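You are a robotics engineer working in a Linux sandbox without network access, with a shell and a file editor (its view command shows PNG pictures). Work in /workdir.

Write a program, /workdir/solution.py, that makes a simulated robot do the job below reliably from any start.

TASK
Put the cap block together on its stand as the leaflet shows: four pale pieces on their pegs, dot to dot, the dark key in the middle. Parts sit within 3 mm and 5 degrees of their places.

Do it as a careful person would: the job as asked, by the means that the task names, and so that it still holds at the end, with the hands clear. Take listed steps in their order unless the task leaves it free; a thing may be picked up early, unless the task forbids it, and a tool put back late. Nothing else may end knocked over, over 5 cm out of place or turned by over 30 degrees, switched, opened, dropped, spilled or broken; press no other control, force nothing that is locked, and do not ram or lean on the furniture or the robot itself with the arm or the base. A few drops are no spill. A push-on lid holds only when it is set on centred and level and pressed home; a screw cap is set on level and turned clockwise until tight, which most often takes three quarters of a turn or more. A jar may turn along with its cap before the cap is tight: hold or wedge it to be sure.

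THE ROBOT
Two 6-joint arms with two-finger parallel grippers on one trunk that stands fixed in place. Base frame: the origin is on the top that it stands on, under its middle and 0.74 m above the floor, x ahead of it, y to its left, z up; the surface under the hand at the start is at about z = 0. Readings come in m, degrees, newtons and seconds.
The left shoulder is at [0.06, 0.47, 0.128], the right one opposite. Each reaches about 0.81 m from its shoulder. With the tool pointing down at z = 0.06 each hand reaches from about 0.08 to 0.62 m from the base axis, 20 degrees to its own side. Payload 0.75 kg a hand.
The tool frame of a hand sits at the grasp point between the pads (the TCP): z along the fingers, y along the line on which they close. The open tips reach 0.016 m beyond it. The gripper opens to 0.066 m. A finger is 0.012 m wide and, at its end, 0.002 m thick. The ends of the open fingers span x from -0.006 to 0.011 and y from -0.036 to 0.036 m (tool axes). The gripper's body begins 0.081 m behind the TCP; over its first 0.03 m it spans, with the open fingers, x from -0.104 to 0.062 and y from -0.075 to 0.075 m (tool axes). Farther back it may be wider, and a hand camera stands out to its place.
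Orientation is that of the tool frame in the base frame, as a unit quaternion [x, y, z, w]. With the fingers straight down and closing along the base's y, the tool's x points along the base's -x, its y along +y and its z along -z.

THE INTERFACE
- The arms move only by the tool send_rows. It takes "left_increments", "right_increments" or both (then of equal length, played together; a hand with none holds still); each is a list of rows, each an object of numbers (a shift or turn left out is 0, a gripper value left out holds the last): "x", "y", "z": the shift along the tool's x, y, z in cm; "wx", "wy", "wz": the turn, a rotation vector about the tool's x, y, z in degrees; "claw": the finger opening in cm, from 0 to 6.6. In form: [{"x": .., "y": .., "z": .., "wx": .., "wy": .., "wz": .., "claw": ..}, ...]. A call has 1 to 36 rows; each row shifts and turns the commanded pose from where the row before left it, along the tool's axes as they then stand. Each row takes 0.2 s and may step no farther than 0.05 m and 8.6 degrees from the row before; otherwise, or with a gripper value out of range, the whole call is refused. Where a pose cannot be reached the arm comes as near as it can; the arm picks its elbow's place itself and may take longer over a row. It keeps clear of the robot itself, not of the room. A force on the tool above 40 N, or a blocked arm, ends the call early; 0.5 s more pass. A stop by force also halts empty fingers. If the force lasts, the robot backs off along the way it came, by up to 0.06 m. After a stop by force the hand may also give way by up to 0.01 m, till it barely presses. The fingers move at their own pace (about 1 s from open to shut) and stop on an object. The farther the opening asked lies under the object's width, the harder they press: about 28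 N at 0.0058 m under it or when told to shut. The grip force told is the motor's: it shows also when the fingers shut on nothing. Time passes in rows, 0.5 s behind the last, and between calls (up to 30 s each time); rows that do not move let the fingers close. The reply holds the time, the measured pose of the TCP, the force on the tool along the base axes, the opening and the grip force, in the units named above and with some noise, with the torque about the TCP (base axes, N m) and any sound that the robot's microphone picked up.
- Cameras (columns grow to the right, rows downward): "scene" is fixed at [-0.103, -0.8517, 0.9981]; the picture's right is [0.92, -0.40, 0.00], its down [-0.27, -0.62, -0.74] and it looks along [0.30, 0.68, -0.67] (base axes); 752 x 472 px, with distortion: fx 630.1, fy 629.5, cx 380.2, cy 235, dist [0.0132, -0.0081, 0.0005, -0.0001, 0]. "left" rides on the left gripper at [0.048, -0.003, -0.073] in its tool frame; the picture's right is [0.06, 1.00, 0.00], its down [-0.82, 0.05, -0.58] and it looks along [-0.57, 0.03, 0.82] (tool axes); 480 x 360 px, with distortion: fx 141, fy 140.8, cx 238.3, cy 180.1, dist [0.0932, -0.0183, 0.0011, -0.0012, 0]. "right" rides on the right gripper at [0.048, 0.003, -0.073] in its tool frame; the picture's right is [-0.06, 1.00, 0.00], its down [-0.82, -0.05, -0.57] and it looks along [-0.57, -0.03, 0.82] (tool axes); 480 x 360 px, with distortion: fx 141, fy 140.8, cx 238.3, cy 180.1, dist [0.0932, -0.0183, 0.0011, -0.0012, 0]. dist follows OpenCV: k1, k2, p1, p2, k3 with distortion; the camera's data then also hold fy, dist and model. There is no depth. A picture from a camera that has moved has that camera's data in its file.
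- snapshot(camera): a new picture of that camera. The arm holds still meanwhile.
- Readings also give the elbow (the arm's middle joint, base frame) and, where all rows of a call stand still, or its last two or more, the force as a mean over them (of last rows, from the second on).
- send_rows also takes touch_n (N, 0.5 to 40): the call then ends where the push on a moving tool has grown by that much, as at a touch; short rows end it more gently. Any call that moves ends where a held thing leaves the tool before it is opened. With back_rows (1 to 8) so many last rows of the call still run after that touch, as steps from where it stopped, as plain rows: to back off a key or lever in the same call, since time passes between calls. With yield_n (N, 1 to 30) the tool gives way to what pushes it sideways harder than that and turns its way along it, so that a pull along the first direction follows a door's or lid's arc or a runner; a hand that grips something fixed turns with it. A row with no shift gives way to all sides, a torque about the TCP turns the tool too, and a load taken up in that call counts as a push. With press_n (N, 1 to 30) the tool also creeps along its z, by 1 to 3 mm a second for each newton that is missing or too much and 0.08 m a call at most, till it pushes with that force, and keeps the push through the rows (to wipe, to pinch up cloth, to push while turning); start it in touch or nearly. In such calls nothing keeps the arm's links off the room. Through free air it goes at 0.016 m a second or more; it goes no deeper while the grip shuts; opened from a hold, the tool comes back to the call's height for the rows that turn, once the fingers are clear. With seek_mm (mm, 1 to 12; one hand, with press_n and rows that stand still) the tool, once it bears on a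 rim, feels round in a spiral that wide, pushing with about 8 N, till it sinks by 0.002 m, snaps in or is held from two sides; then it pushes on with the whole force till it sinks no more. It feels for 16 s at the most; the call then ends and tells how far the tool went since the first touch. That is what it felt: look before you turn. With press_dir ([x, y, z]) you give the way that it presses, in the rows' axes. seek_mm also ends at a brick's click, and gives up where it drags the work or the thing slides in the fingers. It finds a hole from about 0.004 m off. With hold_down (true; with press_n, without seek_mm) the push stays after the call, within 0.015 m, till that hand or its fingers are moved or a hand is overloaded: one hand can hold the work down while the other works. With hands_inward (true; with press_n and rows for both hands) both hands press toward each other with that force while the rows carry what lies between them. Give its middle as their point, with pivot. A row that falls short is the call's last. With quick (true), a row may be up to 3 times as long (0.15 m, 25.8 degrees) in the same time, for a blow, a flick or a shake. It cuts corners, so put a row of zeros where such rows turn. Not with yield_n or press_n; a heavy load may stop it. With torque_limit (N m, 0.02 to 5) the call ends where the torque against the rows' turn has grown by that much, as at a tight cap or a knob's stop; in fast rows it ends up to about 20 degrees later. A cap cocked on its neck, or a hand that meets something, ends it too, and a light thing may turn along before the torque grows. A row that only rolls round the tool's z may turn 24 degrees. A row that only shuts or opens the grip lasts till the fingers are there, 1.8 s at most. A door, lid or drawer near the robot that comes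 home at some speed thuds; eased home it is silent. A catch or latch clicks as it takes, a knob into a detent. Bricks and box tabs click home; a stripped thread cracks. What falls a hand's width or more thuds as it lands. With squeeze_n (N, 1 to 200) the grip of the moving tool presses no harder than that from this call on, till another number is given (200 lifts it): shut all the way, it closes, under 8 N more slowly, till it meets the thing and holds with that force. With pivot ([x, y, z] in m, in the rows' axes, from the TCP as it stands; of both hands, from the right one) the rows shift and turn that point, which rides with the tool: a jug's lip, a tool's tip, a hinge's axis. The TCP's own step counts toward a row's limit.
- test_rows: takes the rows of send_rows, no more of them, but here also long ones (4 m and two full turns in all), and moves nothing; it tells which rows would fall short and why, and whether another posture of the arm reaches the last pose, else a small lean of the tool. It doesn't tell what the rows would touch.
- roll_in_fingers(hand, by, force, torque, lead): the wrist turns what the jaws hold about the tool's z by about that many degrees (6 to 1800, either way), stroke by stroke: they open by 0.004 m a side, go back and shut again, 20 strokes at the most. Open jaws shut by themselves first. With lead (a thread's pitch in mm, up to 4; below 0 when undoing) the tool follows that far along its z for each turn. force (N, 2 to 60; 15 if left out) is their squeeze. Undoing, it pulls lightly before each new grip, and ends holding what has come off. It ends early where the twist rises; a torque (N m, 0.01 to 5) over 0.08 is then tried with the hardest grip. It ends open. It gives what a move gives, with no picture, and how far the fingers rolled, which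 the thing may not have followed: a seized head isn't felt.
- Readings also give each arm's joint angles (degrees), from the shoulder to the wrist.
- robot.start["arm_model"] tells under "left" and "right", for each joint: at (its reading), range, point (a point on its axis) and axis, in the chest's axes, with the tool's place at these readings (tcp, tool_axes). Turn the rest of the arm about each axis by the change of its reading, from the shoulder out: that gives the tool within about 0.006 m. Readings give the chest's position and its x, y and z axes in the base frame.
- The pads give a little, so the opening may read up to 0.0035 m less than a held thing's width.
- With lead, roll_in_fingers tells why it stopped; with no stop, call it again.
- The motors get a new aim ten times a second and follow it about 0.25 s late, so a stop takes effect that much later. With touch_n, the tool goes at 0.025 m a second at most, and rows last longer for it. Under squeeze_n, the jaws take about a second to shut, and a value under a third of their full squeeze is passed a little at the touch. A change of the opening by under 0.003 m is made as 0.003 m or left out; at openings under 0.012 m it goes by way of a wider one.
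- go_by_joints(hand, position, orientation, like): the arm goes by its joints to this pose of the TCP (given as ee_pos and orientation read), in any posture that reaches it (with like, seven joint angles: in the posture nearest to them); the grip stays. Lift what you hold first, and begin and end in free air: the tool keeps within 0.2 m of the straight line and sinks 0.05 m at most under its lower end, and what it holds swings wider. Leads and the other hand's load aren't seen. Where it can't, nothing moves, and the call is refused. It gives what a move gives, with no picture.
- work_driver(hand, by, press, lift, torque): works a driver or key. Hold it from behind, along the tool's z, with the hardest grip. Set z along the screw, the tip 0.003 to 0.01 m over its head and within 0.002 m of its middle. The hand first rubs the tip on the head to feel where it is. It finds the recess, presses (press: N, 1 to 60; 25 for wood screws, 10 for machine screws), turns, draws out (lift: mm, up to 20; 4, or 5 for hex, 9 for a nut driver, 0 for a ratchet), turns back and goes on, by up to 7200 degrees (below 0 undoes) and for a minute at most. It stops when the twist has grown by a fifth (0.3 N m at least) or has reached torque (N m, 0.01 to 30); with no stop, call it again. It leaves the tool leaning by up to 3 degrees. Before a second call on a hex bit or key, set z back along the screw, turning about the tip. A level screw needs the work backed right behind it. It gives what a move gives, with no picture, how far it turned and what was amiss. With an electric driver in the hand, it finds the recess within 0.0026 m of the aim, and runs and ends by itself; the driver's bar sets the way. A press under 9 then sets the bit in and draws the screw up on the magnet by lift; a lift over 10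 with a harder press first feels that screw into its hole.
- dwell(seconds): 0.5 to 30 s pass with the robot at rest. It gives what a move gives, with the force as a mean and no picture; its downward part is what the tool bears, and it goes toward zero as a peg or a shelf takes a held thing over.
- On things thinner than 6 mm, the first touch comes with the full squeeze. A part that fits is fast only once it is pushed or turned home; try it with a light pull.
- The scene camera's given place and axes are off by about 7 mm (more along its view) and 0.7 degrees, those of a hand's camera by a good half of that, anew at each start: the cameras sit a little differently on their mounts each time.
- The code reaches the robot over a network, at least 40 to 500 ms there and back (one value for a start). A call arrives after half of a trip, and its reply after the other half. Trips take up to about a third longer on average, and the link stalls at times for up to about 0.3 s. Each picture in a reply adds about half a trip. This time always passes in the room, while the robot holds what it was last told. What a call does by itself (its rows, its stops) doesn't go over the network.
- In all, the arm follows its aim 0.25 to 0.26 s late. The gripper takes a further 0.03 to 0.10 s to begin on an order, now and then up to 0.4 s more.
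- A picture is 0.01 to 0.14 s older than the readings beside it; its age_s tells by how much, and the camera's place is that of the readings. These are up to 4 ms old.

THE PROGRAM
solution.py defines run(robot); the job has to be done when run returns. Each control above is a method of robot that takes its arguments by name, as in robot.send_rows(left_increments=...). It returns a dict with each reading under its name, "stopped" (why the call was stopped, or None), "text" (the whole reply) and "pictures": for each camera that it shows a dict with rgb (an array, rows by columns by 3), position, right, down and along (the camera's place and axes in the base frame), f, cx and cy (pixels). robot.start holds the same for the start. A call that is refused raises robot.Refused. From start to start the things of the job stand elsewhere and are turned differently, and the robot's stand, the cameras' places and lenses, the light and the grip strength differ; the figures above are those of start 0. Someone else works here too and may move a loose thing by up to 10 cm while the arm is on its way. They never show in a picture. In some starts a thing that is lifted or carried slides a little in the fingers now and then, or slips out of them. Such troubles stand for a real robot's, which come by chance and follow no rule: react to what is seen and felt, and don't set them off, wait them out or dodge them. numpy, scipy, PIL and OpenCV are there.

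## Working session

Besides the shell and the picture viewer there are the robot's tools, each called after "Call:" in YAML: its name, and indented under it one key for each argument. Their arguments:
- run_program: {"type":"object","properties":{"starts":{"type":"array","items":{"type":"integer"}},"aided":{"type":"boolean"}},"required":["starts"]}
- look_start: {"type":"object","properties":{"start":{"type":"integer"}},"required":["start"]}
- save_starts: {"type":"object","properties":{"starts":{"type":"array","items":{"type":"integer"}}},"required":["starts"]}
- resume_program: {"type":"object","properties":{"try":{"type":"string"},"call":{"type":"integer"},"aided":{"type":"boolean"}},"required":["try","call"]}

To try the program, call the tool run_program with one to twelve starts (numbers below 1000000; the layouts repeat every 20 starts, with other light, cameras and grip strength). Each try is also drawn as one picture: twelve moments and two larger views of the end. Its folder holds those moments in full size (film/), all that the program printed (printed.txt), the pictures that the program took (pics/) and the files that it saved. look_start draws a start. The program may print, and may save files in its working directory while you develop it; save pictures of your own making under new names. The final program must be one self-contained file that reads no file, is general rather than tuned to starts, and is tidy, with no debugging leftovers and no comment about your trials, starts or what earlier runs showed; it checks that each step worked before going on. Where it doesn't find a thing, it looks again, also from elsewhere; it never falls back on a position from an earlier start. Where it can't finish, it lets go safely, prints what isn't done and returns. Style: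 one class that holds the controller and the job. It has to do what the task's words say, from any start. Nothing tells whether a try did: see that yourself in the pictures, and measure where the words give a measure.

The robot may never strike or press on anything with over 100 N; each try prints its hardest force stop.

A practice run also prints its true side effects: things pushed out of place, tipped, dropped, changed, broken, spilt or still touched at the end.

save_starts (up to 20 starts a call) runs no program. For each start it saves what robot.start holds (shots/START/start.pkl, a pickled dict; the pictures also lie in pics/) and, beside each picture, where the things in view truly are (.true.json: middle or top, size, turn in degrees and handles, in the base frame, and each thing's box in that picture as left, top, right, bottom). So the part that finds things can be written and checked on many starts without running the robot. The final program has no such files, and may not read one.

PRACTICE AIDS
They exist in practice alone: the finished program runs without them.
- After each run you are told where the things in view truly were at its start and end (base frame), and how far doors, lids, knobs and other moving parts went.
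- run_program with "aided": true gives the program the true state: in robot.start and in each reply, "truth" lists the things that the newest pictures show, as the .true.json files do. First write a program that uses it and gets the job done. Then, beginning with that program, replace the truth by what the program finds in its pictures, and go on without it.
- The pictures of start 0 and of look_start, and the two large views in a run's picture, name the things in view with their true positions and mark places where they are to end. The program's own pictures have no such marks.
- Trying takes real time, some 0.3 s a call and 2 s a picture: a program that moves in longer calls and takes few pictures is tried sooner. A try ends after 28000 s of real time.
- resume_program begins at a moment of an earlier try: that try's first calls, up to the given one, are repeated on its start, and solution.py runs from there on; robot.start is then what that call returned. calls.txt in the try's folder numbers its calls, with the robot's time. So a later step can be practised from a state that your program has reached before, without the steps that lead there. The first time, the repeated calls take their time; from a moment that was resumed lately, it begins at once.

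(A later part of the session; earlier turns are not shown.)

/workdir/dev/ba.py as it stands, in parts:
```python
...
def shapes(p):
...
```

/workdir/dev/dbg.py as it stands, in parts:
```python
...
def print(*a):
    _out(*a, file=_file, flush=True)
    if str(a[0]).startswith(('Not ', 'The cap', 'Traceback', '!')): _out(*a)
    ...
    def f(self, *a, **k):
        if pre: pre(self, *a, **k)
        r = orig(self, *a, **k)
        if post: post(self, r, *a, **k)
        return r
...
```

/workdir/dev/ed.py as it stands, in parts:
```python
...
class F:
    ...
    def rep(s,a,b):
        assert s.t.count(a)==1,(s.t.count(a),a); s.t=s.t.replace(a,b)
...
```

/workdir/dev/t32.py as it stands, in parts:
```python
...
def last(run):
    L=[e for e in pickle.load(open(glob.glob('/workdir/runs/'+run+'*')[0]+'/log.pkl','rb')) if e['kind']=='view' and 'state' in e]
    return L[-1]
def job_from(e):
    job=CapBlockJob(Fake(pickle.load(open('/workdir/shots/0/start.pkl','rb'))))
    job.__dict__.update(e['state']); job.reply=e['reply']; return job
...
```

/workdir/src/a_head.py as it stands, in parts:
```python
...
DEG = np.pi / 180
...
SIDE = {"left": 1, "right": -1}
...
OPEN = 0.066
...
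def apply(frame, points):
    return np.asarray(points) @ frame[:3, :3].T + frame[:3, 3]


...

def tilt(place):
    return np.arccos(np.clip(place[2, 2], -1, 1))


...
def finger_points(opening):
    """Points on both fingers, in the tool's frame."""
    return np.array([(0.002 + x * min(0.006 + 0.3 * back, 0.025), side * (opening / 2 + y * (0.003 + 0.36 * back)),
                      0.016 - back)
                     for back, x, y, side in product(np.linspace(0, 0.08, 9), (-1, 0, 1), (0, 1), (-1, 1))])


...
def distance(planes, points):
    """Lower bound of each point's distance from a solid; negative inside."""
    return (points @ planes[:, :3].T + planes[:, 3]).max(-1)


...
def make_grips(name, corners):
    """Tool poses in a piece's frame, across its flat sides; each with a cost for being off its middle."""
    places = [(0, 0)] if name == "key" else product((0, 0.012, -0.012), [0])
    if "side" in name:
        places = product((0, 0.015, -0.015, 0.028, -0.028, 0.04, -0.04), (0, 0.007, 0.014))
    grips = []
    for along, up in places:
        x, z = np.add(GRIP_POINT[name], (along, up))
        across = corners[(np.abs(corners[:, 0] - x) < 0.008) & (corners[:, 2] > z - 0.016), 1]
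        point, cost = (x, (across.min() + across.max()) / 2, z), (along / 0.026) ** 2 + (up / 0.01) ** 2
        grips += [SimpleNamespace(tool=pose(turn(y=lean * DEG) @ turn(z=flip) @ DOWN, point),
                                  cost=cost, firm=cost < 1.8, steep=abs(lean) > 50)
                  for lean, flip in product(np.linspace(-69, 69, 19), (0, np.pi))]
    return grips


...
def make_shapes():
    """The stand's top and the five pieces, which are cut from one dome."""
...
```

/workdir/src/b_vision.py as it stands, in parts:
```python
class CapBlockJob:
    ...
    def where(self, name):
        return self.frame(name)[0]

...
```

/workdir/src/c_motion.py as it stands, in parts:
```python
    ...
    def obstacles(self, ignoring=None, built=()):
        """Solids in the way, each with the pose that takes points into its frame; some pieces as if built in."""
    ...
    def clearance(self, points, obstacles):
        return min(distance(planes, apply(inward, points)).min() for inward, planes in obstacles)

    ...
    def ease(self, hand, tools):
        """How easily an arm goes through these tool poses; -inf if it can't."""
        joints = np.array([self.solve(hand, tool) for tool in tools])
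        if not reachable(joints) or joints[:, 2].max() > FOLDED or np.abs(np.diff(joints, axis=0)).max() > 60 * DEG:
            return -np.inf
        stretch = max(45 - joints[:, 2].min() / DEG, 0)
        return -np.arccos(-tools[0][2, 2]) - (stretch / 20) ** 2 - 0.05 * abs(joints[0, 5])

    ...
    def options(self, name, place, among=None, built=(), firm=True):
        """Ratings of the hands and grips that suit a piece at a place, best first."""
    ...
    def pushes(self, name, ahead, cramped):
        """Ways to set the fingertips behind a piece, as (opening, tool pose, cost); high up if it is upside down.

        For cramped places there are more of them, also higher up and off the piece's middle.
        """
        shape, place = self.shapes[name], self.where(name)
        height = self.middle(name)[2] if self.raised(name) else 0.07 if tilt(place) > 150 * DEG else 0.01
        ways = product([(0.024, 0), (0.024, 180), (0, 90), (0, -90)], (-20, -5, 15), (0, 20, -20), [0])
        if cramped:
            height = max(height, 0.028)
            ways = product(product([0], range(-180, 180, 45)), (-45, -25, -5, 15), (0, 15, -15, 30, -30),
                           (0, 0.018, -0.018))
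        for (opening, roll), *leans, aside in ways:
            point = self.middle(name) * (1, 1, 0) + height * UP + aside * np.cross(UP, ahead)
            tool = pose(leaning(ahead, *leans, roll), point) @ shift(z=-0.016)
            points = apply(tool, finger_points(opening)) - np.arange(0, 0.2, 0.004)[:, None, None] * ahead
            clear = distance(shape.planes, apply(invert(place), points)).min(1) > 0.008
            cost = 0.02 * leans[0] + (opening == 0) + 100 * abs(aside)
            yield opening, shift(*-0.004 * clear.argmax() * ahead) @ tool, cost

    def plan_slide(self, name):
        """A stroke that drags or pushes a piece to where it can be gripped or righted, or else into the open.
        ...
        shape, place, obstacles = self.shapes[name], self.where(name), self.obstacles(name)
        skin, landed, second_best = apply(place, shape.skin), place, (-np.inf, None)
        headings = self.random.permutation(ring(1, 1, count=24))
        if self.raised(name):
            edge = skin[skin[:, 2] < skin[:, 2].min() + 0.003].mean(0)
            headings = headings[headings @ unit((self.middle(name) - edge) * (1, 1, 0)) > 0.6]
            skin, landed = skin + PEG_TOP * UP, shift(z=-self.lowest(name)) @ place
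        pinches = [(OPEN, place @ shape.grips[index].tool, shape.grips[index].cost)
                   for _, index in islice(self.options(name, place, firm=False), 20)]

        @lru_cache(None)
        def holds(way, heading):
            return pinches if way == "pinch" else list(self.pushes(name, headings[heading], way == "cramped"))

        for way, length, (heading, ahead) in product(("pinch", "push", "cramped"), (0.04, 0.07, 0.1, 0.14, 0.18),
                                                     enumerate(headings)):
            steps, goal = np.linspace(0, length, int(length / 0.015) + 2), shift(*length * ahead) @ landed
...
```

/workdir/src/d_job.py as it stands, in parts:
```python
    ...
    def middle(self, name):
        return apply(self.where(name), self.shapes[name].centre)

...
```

```bash
cd /workdir; cat src/d_job.py
```

```text
    # ---- The job ----------------------------------------------------------------------------

    def middle(self, name):
        return apply(self.where(name), self.shapes[name].centre)

    def nearer_hand(self, point):
        return "left" if point[1] > 0 else "right"

    def seated(self, name):
        return name not in self.doubted and self.parent[name] == "stand"

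    def look_round(self, name):
        """Looks at a piece from several sides, until two pictures running bear out its pose."""
        hand, agreed = self.nearer_hand(self.middle(name)), 0
        for view in VIEWS:
            before = self.where(name)
            if name in self.look_at(hand, self.middle(name), *view):
                after = self.where(name)
                steady = sweep(before, after) < 0.015 or resting(before) and resting(after)
                agreed = agreed + 1 if steady else 0
            if agreed == 2 or name in self.doubted:
                break
        return agreed == 2

    def find(self, name):
        """Sweeps the table with the cameras until a thing is seen, and seen again from other sides."""
        last = self.middle(name) * (1, 1, 0) + 0.05 * UP if name in self.value else np.array([0.3, 0.0, 0.05])
        points = [np.array((x, y, 0.05)) for x, y in product((0.1, 0.24, 0.38, 0.5), (-0.3, -0.1, 0.1, 0.3))]
        points.sort(key=lambda point: (self.nearer_hand(point) != self.working, np.linalg.norm(point - last)))
        for reach, roll in ((0.27, 0), (0.22, 90), (0.22, -90)):
            for point in [last] + points:
                if (name in self.look_at(self.nearer_hand(point), point, reach, 0, 0, roll)
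                        and (name == "stand" or self.look_round(name))):
                    return
            if self.working:
                self.park(self.working)
            if name in self.observe("scene") and self.look_round(name):
                return
        raise RuntimeError(f"the {name} is not to be seen")

    def survey(self):
        """Finds everything, and calibrates each arm by looking at the stand from several sides."""
        for hand in sorted(SIDE, key=lambda hand: -abs(self.reply[hand + "_ee_pos"][1])):
            self.set_fingers(hand, OPEN)
            self.command_joints(hand, self.solve(hand, self.parking(hand)))
        self.observe("scene")
        scene, views = self.view, []
        self.leaflet = find_leaflet([(scene, self.where("scene camera"))])
        if "stand" not in self.value:
            self.find("stand")
        for hand in SIDE:
            shown = (self.view for way in VIEWS if "stand" in self.look_at(hand, self.middle("stand"), *way))
            shown = list(islice(shown, 5))
            if len(shown) < 3:
                raise RuntimeError(f"the {hand} hand's camera doesn't show the stand")
            views += [(view, self.tool_at(hand, view.joints) @ self.value[hand + " camera"]) for view in shown]
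        self.leaflet = find_leaflet(views + [(scene, self.where("scene camera"))])

    def still_holds(self, hand, name):
        """Whether the piece is still between the fingers; if not, the hand opens and draws back."""
        if self.parent[name] != hand:
            return False
        if self.opening(hand) > 0.03 and self.reply[hand + "_grasp_force"] > 5:
            return True
        print(f"The {name} has slipped out of the fingers.")
        self.attach(name, None)
        self.doubted.add(name)
        self.set_fingers(hand, OPEN)
        self.draw_back(hand, 0.06)
        return False

    def draw_back(self, hand, length):
        """Draws the tool straight back, as far as the reach allows."""
        for tool in (self.where(hand) @ shift(z=-back) for back in np.arange(length, 0, -0.01)):
            if reachable(self.solve(hand, tool)):
                self.slide_to(hand, tool)
                return

    def lift(self, hand, name):
        """Lifts a gripped piece, easing it away first from anything on the table that it stands close to."""
        tool, obstacles = self.where(hand), self.obstacles(name)
        points = np.r_[apply(self.where(name), self.shapes[name].skin), apply(tool, finger_points(self.opening(hand)))]
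        aside = max(np.r_[np.zeros((1, 3)), ring(0.012, 0.012, count=12)],
                    key=lambda step: min(self.clearance(points + step, obstacles), 0.008))
        if aside.any() and points[:, 2].min() < 0.02:
            tool = shift(*aside) @ tool
            self.slide_to(hand, shift(z=0.006) @ tool, touching=True)
        if self.still_holds(hand, name):
            self.slide_to(hand, shift(z=0.03) @ tool)

    def come_down(self, hand, name, grip, shares):
        """Nears a tool pose on a piece in stages, looking at each; backs off if the piece isn't as expected."""
        expected = self.where(name)
        hover = self.hover(name, expected, expected @ grip)
        if not self.travel(hand, hover):
            return False
        for share in shares + (None,):
            if name not in self.observe(hand):
                self.doubted.add(name)
                break
            tool = self.where(name) @ grip
            length, angle = gap(tool, expected @ grip)
            if length > 0.012 or angle > 8 * DEG:
                break
            if share is None:
                return True
            tool = tool + (self.hover(name, self.where(name), tool) - tool) * share
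            self.settle(hand, tool, 0.002)
            if gap(self.where(hand), tool)[0] > 0.006:
                break
        self.slide_to(hand, hover)
        return False

    def pick(self, hand, name, grip):
        """Grips and lifts a piece; one that slides in the fingers meanwhile is put back."""
        if not self.come_down(hand, name, grip, (0.75, 0.4, 0.0)):
            return False
        origin, standing = self.where(name), resting(self.where(name))
        self.set_fingers(hand, 0)
        self.attach(name, hand)
        self.loosen(name, spread(2, 2))
        if self.still_holds(hand, name):
            self.observe(hand)
            self.lift(hand, name)
        seen = self.check_load(hand, name)
        if standing and self.held(hand) and not (seen and sweep(invert(self.value[name]), grip) < 0.015):
            print(f"The {name} sits badly in the fingers and is put back.")
            self.put_down(hand, name, pose(origin[:3, :3], self.where(name)[:3, 3] * (1, 1, 0)))
        return seen and self.parent[name] == hand

    def check_load(self, hand, name):
        """Whether the piece is felt and seen in the hand."""
        return self.still_holds(hand, name) and any(name in self.observe(hand) for _ in range(2))

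    def tool_for(self, name, place):
        """The tool pose that brings the held piece to a place."""
        return place @ invert(self.value[name])

    def bring(self, hand, name, place):
        """Carries the held piece through free air to a place."""
        for _ in range(3):
            arrived = self.travel(hand, self.tool_for(name, place))
            if not self.check_load(hand, name):
                return False
            if arrived:
                return True
        return False

    def in_block(self, name):
        """Where the foot of a piece is, in the stand's frame."""
        foot = self.shapes[name].centre * (1, 1, 0)
        return apply(invert(self.where("stand")) @ self.where(name), foot) - foot

    def align(self, hand, name, offset, tolerance):
        """Holds a piece at an offset from its place in the block, checked by pictures."""
        for _ in range(3):
            if self.rate(hand, name, invert(self.value[name]), None, self.obstacles(name), -0.003) == -np.inf:
                return False
            self.settle(hand, self.tool_for(name, self.where("stand") @ offset), tolerance)
            if not self.check_load(hand, name):
                return False
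            miss = (self.where(hand) - self.tool_for(name, self.where("stand") @ offset))[:3, 3] * (1, 1, 0.4)
            if np.linalg.norm(miss) < 1.5 * tolerance:
                break
        return np.linalg.norm(miss) < 0.004

    def press_to(self, hand, name, offset):
        """Moves a held piece toward an offset from its place, in touch or not; returns the height it gets to."""
        self.slide_to(hand, self.tool_for(name, self.where("stand") @ offset), touching=True)
        return self.in_block(name)[2]

    def feel_in(self, hand, name):
        """Rubs a piece round on whatever it bears on until it sinks; returns the height it gets to."""
        if self.bear_down(hand, [{}] * 3, 8, seek_mm=4):
            self.anchor(hand)
        return self.in_block(name)[2]

    def insert(self, hand, name):
        """Brings a held piece from its staging place onto its pegs, or into its slot."""
        self.offered.add(name)
        outward = unit(np.array(STAGING[name]) * (1, 1, 0))
        mouth = HEIGHT if name == "key" else PEG_TOP
        above, near, within = (shift(*out * outward[:2], mouth + up)
                               for out, up in ((0.005, 0.015), (0.001, 0.006), (0.0005, -0.009)))
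        for _ in range(4):
            if not (self.align(hand, name, above, 0.002) and self.align(hand, name, near, 0.0012)):
                return False
            height, end = self.press_to(hand, name, within), self.release_height(name, invert(self.value[name]))
            if height > mouth - 0.003 and self.check_load(hand, name):
                height = self.feel_in(hand, name)
            for push in (0.001, 0.005, 0.01, 0.016):
                if end + 0.0015 < height < mouth - 0.003 and self.still_holds(hand, name):
                    height = self.press_to(hand, name, shift(z=end - push))
            if not (self.check_load(hand, name) or self.held(hand)):
                return False
            if self.in_block(name)[2] < end + 0.0025:
                return True
            self.press_to(hand, name, shift(z=mouth + 0.015))
        return False

    def let_go(self, hand, name, parent):
        """Opens the hand and draws it back, leaving the piece in the block or on the table."""
        self.drive(hand, [self.joints[hand]], touching=True)
        tool, place = self.where(hand), self.where(name)
        self.set_fingers(hand, OPEN)
        if parent:
            self.assume(name, parent, pose(), spread(0.3, 0.5))
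        else:
            self.assume(name, None, stood(self.shapes[name], place), on_table(2, 2))
        self.draw_back(hand, gap(tool, self.hover(name, place, tool))[0])
        if name not in self.observe(hand):
            self.doubted.add(name)

    def put_down(self, hand, name, place):
        """Lowers the held piece onto a place right below it, and lets go."""
        for height in (0.008, -0.004):
            if self.still_holds(hand, name) and self.where(name)[2, 3] > place[2, 3] + height:
                self.slide_to(hand, self.tool_for(name, shift(z=height) @ place), touching=height < 0)
        if self.still_holds(hand, name):
            self.let_go(hand, name, None)

    def set_on_table(self, hand, name, spots):
        """Stands the held piece on the first of these spots that it can be brought to, or else right below."""
        obstacles = self.obstacles(name)
        suited = (spot for spot in spots if self.parent[name] == hand
                  and self.rate(hand, name, invert(self.value[name]), spot, obstacles) > -np.inf)
        for spot in islice(suited, 4):
            if self.travel(hand, self.tool_for(name, shift(z=0.03) @ spot)):
                self.check_load(hand, name)
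                self.put_down(hand, name, spot)
            self.still_holds(hand, name)
        if self.parent[name] == hand:
            below = (shift(z=-drop) @ self.where(name) for drop in np.arange(0, 1, 0.002))
            self.put_down(hand, name, next(place for place in below if self.room(name, place) < 0))
            self.doubted.add(name)

    def carry(self, name, aside=False):
        """Takes a piece into the block or, if need be, to a better spot; tells whether there was a way to try."""
        plan = self.plan_carry(name, aside)
        if plan is None:
            return False
        hand = plan.hand
        self.setbacks[name, hand, plan.index] += 0.15
        self.setbacks[name] += aside
        if (self.pick(hand, name, plan.grip) and plan.spot is None
                and self.bring(hand, name, self.where("stand") @ shift(*STAGING[name])) and self.insert(hand, name)):
            self.let_go(hand, name, "stand")
        elif self.held(hand):
            planned = [] if plan.spot is None else [plan.spot]
            self.set_on_table(hand, name, chain(planned, self.free_spots(name, self.middle(name))))
        return True

    def roll_up(self, hand, tools):
        """Bears down on a lying piece and draws it along its arc; as it gives, a brisk dip swings it upright."""
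        def row(step):
            return dict(zip("xyz", (100 * step @ self.read_tool(hand)[:3, :3]).tolist()))

        self.slide_to(hand, tools[0], touching=True)
        heights, ahead = [], unit((tools[-1] - tools[0])[:3, 3] * (1, 1, 0))
        for start, end in zip(tools[:1] * 2 + tools, tools[:1] + tools):
            if not self.bear_down(hand, [row((end - start)[:3, 3] / 2)] * 2, 10, hold_down=True):
                return
            heights.append(apply(self.where(hand), (0, 0, 0.016))[2])
            if heights[-1] < 0.91 * max(heights[-6:]):
                self.send(hand, [row(np.clip(heights[-1] - 0.022, 0, 0.026) * (0.3 * ahead - UP)), {}, {}])
                break
        self.anchor(hand)

    def nudge(self, name):
        """Rights or slides a piece that has no firm grip; tells whether there was a way to try."""
        righting = self.plan_righting(name, self.where(name))
        plan = righting or self.plan_slide(name)
        if plan is None:
            return False
        hand, pinch = plan.hand, plan.opening == OPEN
        self.setbacks[name, "nudged"] += 1
        if self.come_down(hand, name, plan.tools[0], (0.75, 0.4, 0.0) if pinch else (1.0,)):
            tools = [self.where(name) @ tool for tool in plan.tools]
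            self.set_fingers(hand, 0 if pinch else plan.opening)
            ready = pinch or self.settle(hand, tools[0], 0.002) or gap(self.where(hand), tools[0])[0] < 0.004
            if ready and righting:
                self.roll_up(hand, tools[1:])
            elif ready:
                self.drive(hand, [self.solve(hand, tool) for tool in tools[1:]], 0.003, touching=True, touch_n=20)
            if pinch:
                self.set_fingers(hand, OPEN)
            self.draw_back(hand, 0.07)
            self.set_fingers(hand, OPEN)
            self.doubted.add(name)
        return True

    def advance(self, name):
        """One move toward building a piece in. Pieces that the block would shut in are set aside first."""
        def near(other, point):
            return not self.seated(other) and np.linalg.norm(self.middle(other) - point) < 0.22

        later = sorted(PIECES[PIECES.index(name) + 1:], key=lambda other: np.linalg.norm(self.in_block(other)))
        shut_in = (other for other in later if near(other, self.middle("stand"))
                   and not self.options(other, self.where(other), built=PIECES[:PIECES.index(other)]))
        making_room = (self.carry(other, aside=True) for other in later
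                       if near(other, self.middle(name)) and self.setbacks[other] < 2)
        if not (any(self.carry(other, aside=True) or self.nudge(other) for other in shut_in) or self.carry(name)
                or self.setbacks[name, "nudged"] > 3 and any(making_room) or self.nudge(name) or any(making_room)):
            self.setbacks[name, "no hold"] += 1
            if self.setbacks[name, "no hold"] > 2:
                raise RuntimeError(f"there is no way to take hold of the {name}")
            self.doubted.add(name)

    def press_key(self):
        """Presses the key home with the shut fingertips; tells whether it is felt to be flush."""
        stand, tips = self.where("stand"), finger_points(0)
        strokes = []
        for heading, lean in product(ring(1, 1, count=8), (0, 12, 24)):
            axes = leaning(heading, lean, 0, 0)
            lowest = axes @ tips[(tips @ axes[2]).argmin()]
            strokes.append((0.0, [pose(axes, apply(stand, (0, 0, HEIGHT + 0.012)) - lowest)], 0.0))
        plan = self.plan_stroke("key", stand, strokes)
        if not (plan and self.come_down(plan.hand, "key", plan.tools[0], ())):
            return False
        self.set_fingers(plan.hand, 0)
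        for depth in (0, 0.017, 0.024):
            self.slide_to(plan.hand, self.where("stand") @ shift(z=-depth) @ plan.tools[0], touching=depth > 0)
            height = apply(invert(self.where("stand")) @ self.where(plan.hand), tips)[:, 2].min() - HEIGHT
            if height < 0.0015:
                break
        self.draw_back(plan.hand, 0.04)
        self.set_fingers(plan.hand, OPEN)
        if abs(height) > 0.0028:
            self.doubted.add("key")
        if height < -0.006:
            self.offered.discard("key")
        return "key" not in self.doubted

    def inspect(self):
        """Whether every piece is seen in its place."""
        unseen = set(PIECES)
        for hand, (_, *angles) in product(sorted(SIDE, key=lambda hand: hand != self.working), VIEWS):
            unseen -= self.look_at(hand, self.middle("stand") + HEIGHT * UP, 0.15, *angles)
            if not unseen:
                break
        self.doubted |= unseen
        return all(map(self.seated, PIECES))

    def build(self):
        """Finds what is missing and builds in the next piece, until the whole block is seen to be together."""
        self.survey()
        for _ in range(MOVES):
            missing = [name for name in PIECES if name in self.doubted or name not in self.value]
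            if missing:
                self.find(missing[0])
            elif not all(map(self.seated, PIECES)):
                self.advance(next(name for name in PIECES if not self.seated(name)))
            elif self.press_key() and self.inspect():
                return
        raise RuntimeError("the block doesn't come together")

    def withdraw(self):
        """Sets down whatever is still held, and parks the arm."""
        hand = self.working
        if hand and self.held(hand):
            name = self.held(hand)
            self.set_on_table(hand, name, self.free_spots(name, self.middle(name)))
        if hand:
            self.park(hand)

    def run(self):
        """Does the job; whatever happens, the hands end empty and clear, and the outcome is told."""
        for step in (self.build, self.withdraw):
            try:
                step()
            except Exception as trouble:
                print(f"Not done: {trouble}.")
        loose = [name for name in PIECES if name not in self.value or not self.seated(name)]
        print("Not in the block: " + ", ".join(loose) + "." if loose else "The cap block is together.")


def run(robot):
    CapBlockJob(robot).run()
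```

```bash
cd /workdir; cat dev/t37.py; cat dev/t32.py; cat dev/ev.sh; cat dev/bench.py; cat dev/stuck.txt
```

```text
from t32 import *
self=job=job_from(last('067_start4006')); job.doubted=set(); name='brow'
shape, place, obstacles = self.shapes[name], self.where(name), self.obstacles(name)
skin=apply(place,shape.skin); print(name,job.middle(name),place[2,:3],'room',[round(job.clearance(skin,[o]),3) for o in obstacles],'low',job.lowest(name),'remote',remoteness(job.middle(name)),'pinches',len(job.options(name,place,firm=False)))
for ahead in ring(1,1,count=24):
    steps=np.linspace(0,0.1,8); rooms=[self.clearance(skin + ahead * step, obstacles) for step in steps]
    if min(rooms)<-0.025: continue
    P=list(self.pushes(name, ahead, True))
    stroke = self.plan_stroke(name, place, ((opening, [shift(*ahead * step) @ tool for step in steps[:4]], cost) for opening, tool, cost in P))
    print(ahead.round(2),(np.array(rooms)*1000).round(), bool(stroke), round(max(job.headroom(apply(t,np.r_[finger_points(o),job.body]),obstacles) for o,t,c in P),3), round(remoteness(job.middle(name)+0.04*ahead),2))
im=plan_view(job); f=sorted(glob.glob('../runs/067_start4006/pics/*_left.png'))[-3:]
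cv2.imwrite('../v/a.png',np.concatenate([im[300:,200:800,::-1]]+[cv2.resize(cv2.imread(x),(613,460)) for x in f[:2]],1))
from off import *
def last(run):
    L=[e for e in pickle.load(open(glob.glob('/workdir/runs/'+run+'*')[0]+'/log.pkl','rb')) if e['kind']=='view' and 'state' in e]
    return L[-1]
def job_from(e):
    job=CapBlockJob(Fake(pickle.load(open('/workdir/shots/0/start.pkl','rb'))))
    job.__dict__.update(e['state']); job.reply=e['reply']; return job
def plan_view(job,extra=(),k=1400):
    im=np.full((760,1000,3),255,np.uint8)
    px=lambda p:np.int32(np.c_[500-p[:,1]*k,620-p[:,0]*k])
    for r in (0.055,): cv2.polylines(im,[px(ring(r,r))],True,(0,0,0))
    for n in job.known():
        P=apply(job.where(n),job.shapes[n].corners); cv2.polylines(im,[cv2.convexHull(px(P))],True,(200,0,0) if n!='stand' else (90,90,90))
    for P,c in extra:
        for p in px(P): cv2.circle(im,tuple(p),2,c,-1)
    return im
if __name__=='__main__':
    ims=[]
    for run,name in (('061_start930199','green side'),('054_start112','key')):
        self=job=job_from(last(run)); job.doubted=set()
        shape, place, obstacles = self.shapes[name], self.where(name), self.obstacles(name)
        skin=apply(place,shape.skin); print(name,job.middle(name),place[2,:3],'room',job.clearance(skin,obstacles),'remote',remoteness(job.middle(name)),'pinches',len(job.options(name,place,firm=False)))
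        for ahead in ring(1,1,count=24):
            steps=np.linspace(0,0.1,8); rooms=[self.clearance(skin + ahead * step, obstacles) for step in steps]
            if min(rooms)<-0.015: continue
            P=list(self.pushes(name, ahead))
            stroke = self.plan_stroke(name, place, ((opening, [shift(*ahead * step) @ tool for step in steps[:4]], cost) for opening, tool, cost in P))
            print(ahead.round(2),(np.array(rooms)*1000).round(), bool(stroke), round(max(job.headroom(apply(t,np.r_[finger_points(o),job.body]),obstacles) for o,t,c in P),3), round(remoteness(job.middle(name)+0.1*ahead),2))
        ims.append(plan_view(job))
    cv2.imwrite('../v/a.png',np.concatenate(ims,1)[...,::-1])
#!/bin/bash
# events of a batch
for d in /workdir/runs/$1*; do echo "== $(basename $d): $(grep -E "PICK .* False|INSERT .* False|^FEEL| FEEL|left the tool|passed its limit|blocked|FIND|DROP|NO ROUTE|NUDGE|PRESSKEY False|INSPECT False|Not done|ASIDE|\]\)\)\)$|Traceback" $d/dbg.txt | sed -E 's/.*(left the tool|passed its limit|blocked).*/\U\1/; s/.*FEEL.* ([a-z]+ side|brow|nape|key) blk.*/feel-\1/; s/^PLAN (.*side|brow|nape|key) +ASIDE.*/aside-\1/; s/^PLAN (.*side|brow|nape|key) .*/via-\1/; s/^NUDGE ([a-z ]*).*/NUDGE \1/; s/^! DROP ([a-z ]*).*/DROP \1/; s/ cpu.*//; s/ side//' | uniq -c | awk '{c=$1; $1=""; printf "%s%s;", $0, (c>1?"*"c:"")}')"; done
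# offline: how often is a fallen piece near the stand beyond help?  usage: bench.py TAG FIRST LAST
from t32 import *
STANDS=[(335,20),(335,20),(185,70),(335,20),(285,20),(285,-80),(185,-30),(235,20),(285,-80),(335,-30),(285,20),(285,-30),(235,20),(335,70),(335,20),(335,-80),(235,-80),(285,-80),(235,-30),(235,20)]
JOB=CapBlockJob(Fake(pickle.load(open('/workdir/shots/0/start.pkl','rb')))); B0=JOB.belief()
def case(i):
    rng=np.random.default_rng(i); s=i%20; job=JOB; job.restore(B0); job.random=np.random.default_rng(0)
    things=json.load(open(f'../shots/{s}/pics/000_scene.true.json'))['things']
    P=truth_poses(things,job.shapes); tr=[t for t in things if 'leaflet' in t['name']]
    job.leaflet=pose(turn(z=(tr[0]['yaw']+90)*DEG),tr[0]['centre'][:2]+[0])@shift(-0.0965) if tr else None
    st=np.array(STANDS[s])/1000; job.assume('stand',None,shift(*st,0.05),on_table(1,1))
    k=rng.choice(5,p=(.12,.12,.26,.26,.24)); name=PIECES[k]
    for j,n in enumerate(PIECES):
        if j<k: job.assume(n,'stand',pose(),spread(1,1))
        elif n in P: job.assume(n,None,P[n],on_table(1,1))
    sh=job.shapes[name]; job.value[name]=pose()
    while True:
        a=rng.uniform(0,2*np.pi); r=rng.uniform(0.1,0.21)
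        place=pose(turn(z=rng.uniform(0,7)),(*(st+r*np.array([np.cos(a),np.sin(a)])),0))@sh.fallen[rng.integers(len(sh.fallen))]
        obs=job.obstacles(name); obs=[o for o in obs if not any(o[1] is f for f in job.fixtures)]+[(pose(),solid(np.r_[ring(.053,.053),ring(.053,.053,.1)]))]
        if 0.001<job.clearance(apply(place,sh.skin),obs)<0.035: break
    job.assume(name,None,place,on_table(1,1)); return job,name
def solve(job,name):
    steps=[]
    for _ in range(6):
        place=job.where(name)
        if job.options(name,place): return steps+['grip']
        if job.plan_righting(name,place): return steps+['right']
        if tilt(place)>150*DEG: return steps+['upside']
        plan=job.plan_slide(name)
        if not plan: return steps+['STUCK']
        d=(place@plan.tools[-1]-place@plan.tools[0])[:3,3]; L=np.linalg.norm(d)
        kind='pinch' if plan.opening==OPEN else 'push'
        job.value[name]=shift(*d*(1 if kind=='pinch' else (L-0.009)/L))@place; steps.append(kind[:2]+str((job.middle(name)[:2]*1000).round().astype(int).tolist()).replace(' ',''))
    return steps+['LOOP']
if __name__=='__main__':
    out={}
    idx=range(int(sys.argv[2]),int(sys.argv[3])) if len(sys.argv)==4 else [int(a) for a in sys.argv[2].split(',')]
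    for i in idx:
        job,name=case(i); m=job.middle(name); rel=m-job.middle('stand'); up=job.where(name)[2,:3]; t=time.process_time(); r=solve(job,name); out[i]=r
        print(i,name,(m[:2]*1000).round(),(rel[:2]*1000).round(),up.round(1),' '.join(r),round(time.process_time()-t),flush=True)
4,18,26,32,36,53,65,67,89,114,140,143,163,185,192,195,336,346,347,394,413,414,444,487,504,506,544,553,560,562
```

```bash
cd /workdir; cp -r src src_v6a; cd dev; export OMP_NUM_THREADS=1; python3 t37.py; tail -30 ../runs/067_start4006/dbg.txt | cut -c1-220; tail -5 ../runs/067_start4006/calls.txt
```

```text
brow [0.073  0.0571 0.0362] [ 0.9686  0.199  -0.1493] room [np.float64(0.019), np.float64(-0.011), np.float64(0.257), np.float64(0.373), np.float64(0.309), np.float64(0.018), np.float64(0.277), np.float64(0.162), np.float64(0.176), np.float64(0.2)] low -0.0015586315354948477 remote 0.8672045975433909 pinches 0
[0.97 0.26 0.  ] [-11.   3.   3.  -3.  -9. -11. -13. -13.] True 0.012 0.71
[0.87 0.5  0.  ] [-11.   3.   9.   6.   3.   2.   4.   5.] False -0.011 0.73
[0.71 0.71 0.  ] [-11.   4.  15.  15.  15.  17.  22.  27.] False -0.021 0.76
[0.5  0.87 0.  ] [-11.   3.  17.  26.  29.  33.  40.  49.] False -0.003 0.8
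[0.26 0.97 0.  ] [-11.   2.  14.  27.  39.  49.  57.  67.] False 0.001 0.84
[0. 1. 0.] [-11.  -0.  10.  20.  31.  43.  55.  66.] False -0.001 0.89
[-0.26  0.97  0.  ] [-11.  -3.   4.  12.  21.  31.  42.  53.] False -0.001 0.93
[-0.5   0.87  0.  ] [-11.  -7.  -2.   3.  10.  17.  26.  35.] False -0.009 0.97
[-0.71  0.71  0.  ] [-11. -11. -10.  -7.  -5.   1.   9.  19.] False -0.008 1.0
[-0.87  0.5   0.  ] [-11. -14. -17. -18. -19. -16.  -9.   2.] False -0.004 1.02
  refit black side True 17 21
  found brow [76.74 61.17 36.  ] [ 52.01 -96.57  23.36] up [ 0.93  0.18 -0.32] None free
  keyev 139.9 -54
 #211 see right {'st': '80/83', 'na': '48/49', 'gr': '58/58', 'bl': '17/21', 'ke': '17/18'} ['bl', 'br', 'gr', 'ke', 'na', 'st']  
  route 26 top 0.300 cpu 0.2
  #212 t795 drive r   at [ 278.9  -470.06  303.12] miss [-1.1  -0.06  3.12] [-0.4  -0.63  0.28] F[2. 1. 2.]  
  route 27 top 0.298 cpu 0.3
  #214 t803 drive l   at [ 76.78  62.38 213.96] miss [ 0.09  0.02 -1.56] [ 0.18 -0.19  0.45] F[ 1.  3. -0.]  
  keyev 140.4 -54
 #215 see left {'st': '69/74', 'br': '78/78', 'na': '33/34', 'bl': '55/59', 'ke': '28/29'} ['bl', 'br', 'ke', 'na', 'st']  
  route 9 top 0.201 cpu 0.1
  #216 t808 drive l   at [-16.81 108.64 144.39] miss [ 0.26  0.87 -0.58] [0.45 0.04 0.12] F[-3. -4.  0.]  
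 #217 see left {'st': '51/61', 'br': '93/95', 'na': '40/41', 'gr': '45/47'} ['br', 'gr', 'na', 'st']  
  route 9 top 0.181 cpu 0.1
  #218 t814 drive l   at [ 52.65  91.89 179.59] miss [ 0.08 -0.13 -1.03] [ 0.23 -0.26  0.05] F[ 0.  4. -3.]  
  keyev 139.4 -54
 #219 see left {'st': '20/20', 'br': '89/89', 'ke': '18/21'} ['br', 'ke', 'st']  
PLAN brow  [73.01 57.07 36.24] None
! NUDGE brow [73.01 57.07 36.24] [ 0.97  0.2  -0.15]
! PLANPUSH brow None
Not done: there is no way to take hold of the brow.
  route 27 top 0.300 cpu 0.2
  #221 t854 drive l   at [277.66 469.92 302.42] miss [-2.34 -0.08  2.42] [-0.   -0.64 -0.12] F[ 3. -1.  1.]  
Not in the block: brow, nape, green side, black side, key.
END brow blk [-30.38 123.66  -7.24] [ 50.92 -86.04  28.04]
END nape blk [-102.7  -161.78  -49.64] [-0.    0.03 49.78]
END green side blk [ 127.01 -273.41  -49.83] [  0.02   0.04 122.09]
END black side blk [156.71  89.29 -50.12] [ -0.01  -0.01 -81.32]
END key blk [100.24 197.96 -50.06] [ -0.03  -0.   -54.2 ]
END stand [189.12 -33.23  49.94] [ 0.02 -0.01  0.33] cpu 353 calls 221
217 808.0 s snapshot
218 813.7 s send_rows
219 813.9 s snapshot
220 851.7 s send_rows
221 853.9 s send_rows
```

View /workdir/v/a.png

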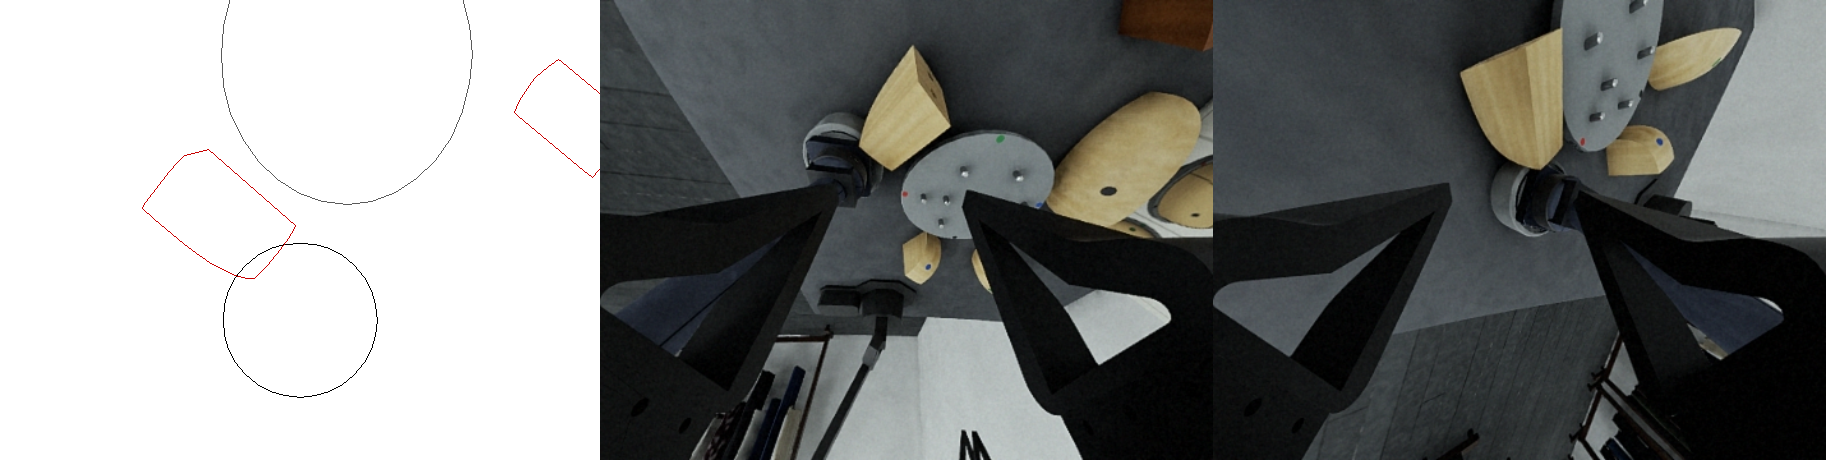

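```bash
cd /workdir/src; export OMP_NUM_THREADS=1; PYTHONPATH=../dev python3 - <<'E'
from ed import F
with F('a_head.py') as f:
    f.rep('''    """Tool poses in a piece's frame, across its flat sides; each with a cost for being off its middle."""''',
          '''    """Tool poses in a piece's frame, across its flat sides; those that aren't firm serve to drag it."""''')
    f.rep('''                                  cost=cost, firm=cost < 1.8, steep=abs(lean) > 50)
                  for lean, flip in product(np.linspace(-69, 69, 19), (0, np.pi))]''',
'''                                  cost=cost, firm=cost < 1.8 and abs(lean) < 70, steep=abs(lean) > 50)
                  for lean, flip in product(np.r_[np.linspace(-69, 69, 19), np.arange(84, 277, 16)], (0, np.pi))]''')
with F('c_motion.py') as f:
    f.rep('''                   for _, index in islice(self.options(name, place, firm=False), 20)]''',
          '''                   for _, index in islice(self.options(name, place, firm=False), 20) if not upside_down(place)]''')
    f.rep('''0.07 if tilt(place) > 150 * DEG else 0.01''','''0.07 if upside_down(place) else 0.01''')
with F('a_head.py') as f:
    f.rep('''def tilt(place):''','''def upside_down(place):
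    return tilt(place) > 150 * DEG


def tilt(place):''')
E
cd ..; ./build.sh; cd dev; cat off.py | head -30; cat > t38.py <<'E'
from t32 import *
self=job=job_from(last('067_start4006')); job.doubted=set(); name='brow'; job.shapes=make_shapes()
place=job.where(name)
o=job.options(name,place,firm=False); print(len(o))
for (h,i),r in list(o.items())[:10]: print(h,i,round(r,2),(place@job.shapes[name].grips[i].tool)[:3,2].round(2))
p=job.plan_slide(name); print(p and (p.hand,p.opening,(place@p.tools[-1]-place@p.tools[0])[:3,3]))
E
python3 t38.py
```

```text
1698 solution.py
import sys,time,pickle,json,os
src=''.join(open('/workdir/src/'+f).read() for f in sorted(os.listdir('/workdir/src')) if f.endswith('.py') and f[0] in 'abcd')
exec(compile(src,'sol','exec'))
from mont import mont
np.set_printoptions(precision=4,suppress=True,linewidth=200)
def truth_poses(things,shapes):
    out={};k=0
    for t in things:
        nm=t['name'].split()[0]
        if nm=='cap': continue
        if nm=='side': nm=['green side','black side'][k]; k+=1
        if nm=='block': nm='key'
        c=shapes[nm].centre*[1,1,0]
        out[nm]=pose(turn(z=(t['yaw']+90)*DEG),t['centre'][:2]+[0])@shift(*-c)
    return out
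def err(job,nm,W):
    P=job.where(nm); c=job.shapes[nm].centre
    y=turn_vector(invert(W)@P)[2]/DEG
    if nm=='key': y=(y+90)%180-90
    return np.r_[(apply(P,c)-apply(W,c))*1000,y].round(1)
def overlay(job,view,scale=1):
    im=cv2.resize(view.rgb.astype(np.uint8),None,fx=scale,fy=scale,interpolation=cv2.INTER_CUBIC)
    I=invert(job.where(view.camera+' camera'))
    for nm in job.known():
        for V in [job.shapes[nm].corners]+[m.corners for m,_,_ in job.visible_dots(view,nm)]:
            l=outline(view,apply(I@job.where(nm),V))
            if l: cv2.polylines(im,[np.int32(((l.pixels+0.5)*scale-0.5)*16)],True,(255,0,255) if nm not in job.doubted else (0,255,255),1,cv2.LINE_AA,4)
    cs,_=cv2.findContours(np.uint8(view.covered>0),cv2.RETR_LIST,cv2.CHAIN_APPROX_SIMPLE)
    cv2.polylines(im,[c*scale for c in cs],True,(0,120,0),1)
    return im
0
None
```

```bash
cd /workdir/dev; export OMP_NUM_THREADS=1; cat > t38.py <<'E'
from t32 import *
self=job=job_from(last('067_start4006')); job.doubted=set(); name='brow'; job.shapes=make_shapes()
place=job.where(name); obs=job.obstacles(name)
for i,g in enumerate(job.shapes[name].grips):
    tool=place@g.tool
    if tool[2,2]>-0.3: continue
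    hover=job.hover(name,place,tool); pts=np.r_[finger_points(OPEN),job.body]
    d=np.concatenate([apply(tool + (hover - tool) * share, pts) for share in (0, 0.3, 0.6, 1)])
    print(i,tool[:3,2].round(2),[round(job.ease(h,[tool,hover]),1) for h in SIDE],[int(1000*job.clearance(d,[o])) for o in obs][:6],int(1000*d[:,2].min()),int(1000*distance(self.shapes[name].planes, apply(g.tool, self.body)).min()))
E
python3 t38.py
```

```text
26 [ 0.52  0.77 -0.37] [-inf, np.float64(-1.3)] [-23, -46, 281, 149, 318, 207] 1 32
27 [ 0.52  0.77 -0.37] [-inf, np.float64(-1.2)] [-23, -46, 280, 149, 316, 205] -27 32
28 [ 0.46  0.74 -0.48] [-inf, np.float64(-1.2)] [-27, -45, 281, 183, 316, 206] 13 32
29 [ 0.46  0.74 -0.48] [-inf, np.float64(-1.1)] [-30, -45, 280, 183, 315, 204] -10 32
30 [ 0.4   0.7  -0.59] [-inf, np.float64(-1.0)] [-30, -48, 281, 213, 314, 205] 15 33
31 [ 0.4   0.7  -0.59] [-inf, np.float64(-1.0)] [-29, -36, 280, 212, 313, 203] 8 33
32 [ 0.33  0.64 -0.69] [-inf, np.float64(-0.9)] [-25, -45, 282, 239, 312, 204] 14 36
33 [ 0.33  0.64 -0.69] [-inf, np.float64(-0.9)] [-26, -28, 280, 229, 311, 201] 17 36
34 [ 0.25  0.57 -0.78] [-inf, np.float64(-0.8)] [-26, -42, 282, 267, 310, 199] 13 35
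35 [ 0.25  0.57 -0.78] [-inf, np.float64(-0.8)] [-25, -17, 280, 245, 308, 196] 16 37
36 [ 0.17  0.5  -0.85] [-inf, np.float64(-0.6)] [-25, -34, 283, 294, 306, 194] 13 34
37 [ 0.17  0.5  -0.85] [-inf, np.float64(-0.7)] [-25, -11, 281, 264, 306, 191] 15 40
38 [ 0.01  0.32 -0.95] [np.float64(-0.5), np.float64(-0.4)] [-12, -12, 281, 332, 296, 184] 13 38
39 [ 0.01  0.32 -0.95] [np.float64(-0.4), np.float64(-0.5)] [-11, 4, 278, 303, 296, 182] 14 38
40 [-0.17  0.11 -0.98] [np.float64(-0.3), np.float64(-0.2)] [2, 6, 256, 349, 283, 166] 15 38
41 [-0.17  0.11 -0.98] [np.float64(-0.2), np.float64(-0.3)] [-2, 16, 268, 329, 283, 166] 15 26
42 [-0.33 -0.11 -0.94] [np.float64(-0.5), np.float64(-0.9)] [25, 17, 229, 369, 270, 154] 14 27
43 [-0.33 -0.11 -0.94] [np.float64(-0.4), np.float64(-1.1)] [15, 21, 250, 358, 270, 154] 13 24
44 [-0.47 -0.33 -0.82] [np.float64(-0.7), -inf] [48, 16, 204, 384, 250, 139] 15 24
45 [-0.47 -0.33 -0.82] [np.float64(-0.7), -inf] [47, 19, 234, 387, 253, 139] 13 24
46 [-0.57 -0.51 -0.64] [np.float64(-0.9), -inf] [51, 14, 181, 388, 210, 119] 16 22
47 [-0.57 -0.51 -0.64] [np.float64(-1.0), -inf] [55, 16, 197, 391, 213, 119] 14 22
48 [-0.63 -0.66 -0.41] [np.float64(-1.2), -inf] [50, 13, 150, 387, 158, 114] -21 26
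49 [-0.63 -0.66 -0.41] [np.float64(-1.3), -inf] [54, 15, 150, 389, 158, 114] 5 26
90 [ 0.52  0.77 -0.37] [-inf, np.float64(-1.3)] [-22, -45, 284, 162, 317, 206] 13 38
91 [ 0.52  0.77 -0.37] [-inf, np.float64(-1.2)] [-24, -45, 283, 162, 315, 205] -16 38
92 [ 0.46  0.74 -0.48] [-inf, np.float64(-1.2)] [-31, -49, 284, 194, 316, 205] 24 40
93 [ 0.46  0.74 -0.48] [-inf, np.float64(-1.1)] [-31, -35, 283, 194, 315, 203] 1 40
94 [ 0.4   0.7  -0.59] [-inf, np.float64(-1.0)] [-29, -44, 284, 219, 315, 204] 26 41
95 [ 0.4   0.7  -0.59] [-inf, np.float64(-1.0)] [-27, -27, 283, 218, 314, 202] 19 41
96 [ 0.33  0.64 -0.69] [-inf, np.float64(-0.9)] [-26, -40, 285, 243, 313, 203] 25 40
97 [ 0.33  0.64 -0.69] [-inf, np.float64(-0.9)] [-26, -20, 283, 234, 312, 201] 28 44
98 [ 0.25  0.57 -0.78] [-inf, np.float64(-0.7)] [-29, -34, 285, 271, 312, 200] 25 40
99 [ 0.25  0.57 -0.78] [-inf, np.float64(-0.8)] [-29, -12, 283, 248, 311, 198] 27 47
100 [ 0.17  0.5  -0.85] [-inf, np.float64(-0.6)] [-27, -22, 286, 297, 310, 196] 25 42
101 [ 0.17  0.5  -0.85] [-inf, np.float64(-0.7)] [-27, -6, 284, 267, 309, 194] 26 51
102 [ 0.01  0.32 -0.95] [np.float64(-0.5), np.float64(-0.4)] [-12, -4, 285, 333, 299, 188] 25 49
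103 [ 0.01  0.32 -0.95] [np.float64(-0.4), np.float64(-0.5)] [-6, 6, 282, 305, 299, 186] 26 50
104 [-0.17  0.11 -0.98] [np.float64(-0.3), np.float64(-0.2)] [5, 14, 263, 351, 286, 171] 26 50
105 [-0.17  0.11 -0.98] [np.float64(-0.2), np.float64(-0.3)] [2, 17, 275, 330, 286, 171] 26 37
106 [-0.33 -0.11 -0.94] [np.float64(-0.5), np.float64(-0.6)] [28, 16, 236, 368, 274, 157] 26 38
107 [-0.33 -0.11 -0.94] [np.float64(-0.4), np.float64(-0.8)] [19, 19, 257, 360, 274, 157] 25 30
108 [-0.47 -0.33 -0.82] [np.float64(-0.7), -inf] [43, 13, 211, 381, 254, 142] 27 31
109 [-0.47 -0.33 -0.82] [np.float64(-0.7), -inf] [47, 16, 238, 384, 257, 142] 25 31
110 [-0.57 -0.51 -0.64] [np.float64(-0.9), -inf] [43, 11, 187, 385, 218, 123] 28 28
111 [-0.57 -0.51 -0.64] [np.float64(-1.0), -inf] [47, 14, 204, 388, 221, 123] 26 28
112 [-0.63 -0.66 -0.41] [np.float64(-1.2), -inf] [40, 10, 156, 384, 171, 115] -9 30
113 [-0.63 -0.66 -0.41] [np.float64(-1.3), -inf] [44, 12, 157, 386, 171, 115] 17 30
154 [ 0.52  0.77 -0.37] [-inf, np.float64(-1.3)] [-18, -45, 278, 139, 319, 208] -10 28
155 [ 0.52  0.77 -0.37] [-inf, np.float64(-1.2)] [-20, -46, 277, 139, 317, 206] -39 28
156 [ 0.46  0.74 -0.48] [-inf, np.float64(-1.2)] [-25, -46, 278, 175, 317, 207] 1 25
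157 [ 0.46  0.74 -0.48] [-inf, np.float64(-1.1)] [-25, -46, 277, 175, 315, 206] -21 25
158 [ 0.4   0.7  -0.59] [-inf, np.float64(-1.1)] [-29, -43, 278, 205, 313, 206] 3 24
159 [ 0.4   0.7  -0.59] [-inf, np.float64(-1.0)] [-29, -43, 277, 205, 312, 204] -3 24
160 [ 0.33  0.64 -0.69] [-inf, np.float64(-0.9)] [-24, -47, 279, 236, 310, 204] 2 26
161 [ 0.33  0.64 -0.69] [-inf, np.float64(-0.9)] [-24, -35, 277, 224, 309, 201] 5 26
162 [ 0.25  0.57 -0.78] [-inf, np.float64(-0.8)] [-28, -46, 280, 264, 307, 199] 2 28
163 [ 0.25  0.57 -0.78] [-inf, np.float64(-0.8)] [-28, -26, 277, 242, 306, 196] 4 28
164 [ 0.17  0.5  -0.85] [-inf, np.float64(-0.6)] [-28, -45, 281, 290, 303, 194] 1 28
165 [ 0.17  0.5  -0.85] [-inf, np.float64(-0.7)] [-28, -17, 278, 260, 303, 191] 3 29
166 [ 0.01  0.32 -0.95] [np.float64(-0.5), np.float64(-0.4)] [-11, -24, 277, 331, 292, 179] 2 27
167 [ 0.01  0.32 -0.95] [np.float64(-0.4), np.float64(-0.5)] [-14, -2, 274, 302, 292, 179] 3 26
168 [-0.17  0.11 -0.98] [np.float64(-0.3), np.float64(-0.2)] [0, -4, 249, 350, 280, 162] 3 26
169 [-0.17  0.11 -0.98] [np.float64(-0.2), np.float64(-0.3)] [-7, 14, 262, 327, 280, 162] 3 15
170 [-0.33 -0.11 -0.94] [np.float64(-0.5), -inf] [23, 16, 222, 368, 267, 151] 3 17
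171 [-0.33 -0.11 -0.94] [np.float64(-0.4), -inf] [11, 23, 243, 356, 267, 151] 1 17
172 [-0.47 -0.33 -0.82] [np.float64(-0.7), -inf] [47, 18, 198, 387, 245, 135] 3 13
173 [-0.47 -0.33 -0.82] [np.float64(-0.7), -inf] [44, 21, 228, 387, 248, 135] 1 13
174 [-0.57 -0.51 -0.64] [np.float64(-0.9), -inf] [59, 16, 174, 391, 203, 117] 5 18
175 [-0.57 -0.51 -0.64] [np.float64(-1.0), -inf] [63, 19, 190, 394, 206, 117] 3 18
176 [-0.63 -0.66 -0.41] [np.float64(-1.2), -inf] [59, 15, 142, 390, 145, 113] -32 15
177 [-0.63 -0.66 -0.41] [np.float64(-1.3), -inf] [63, 17, 142, 392, 145, 113] -5 23
```

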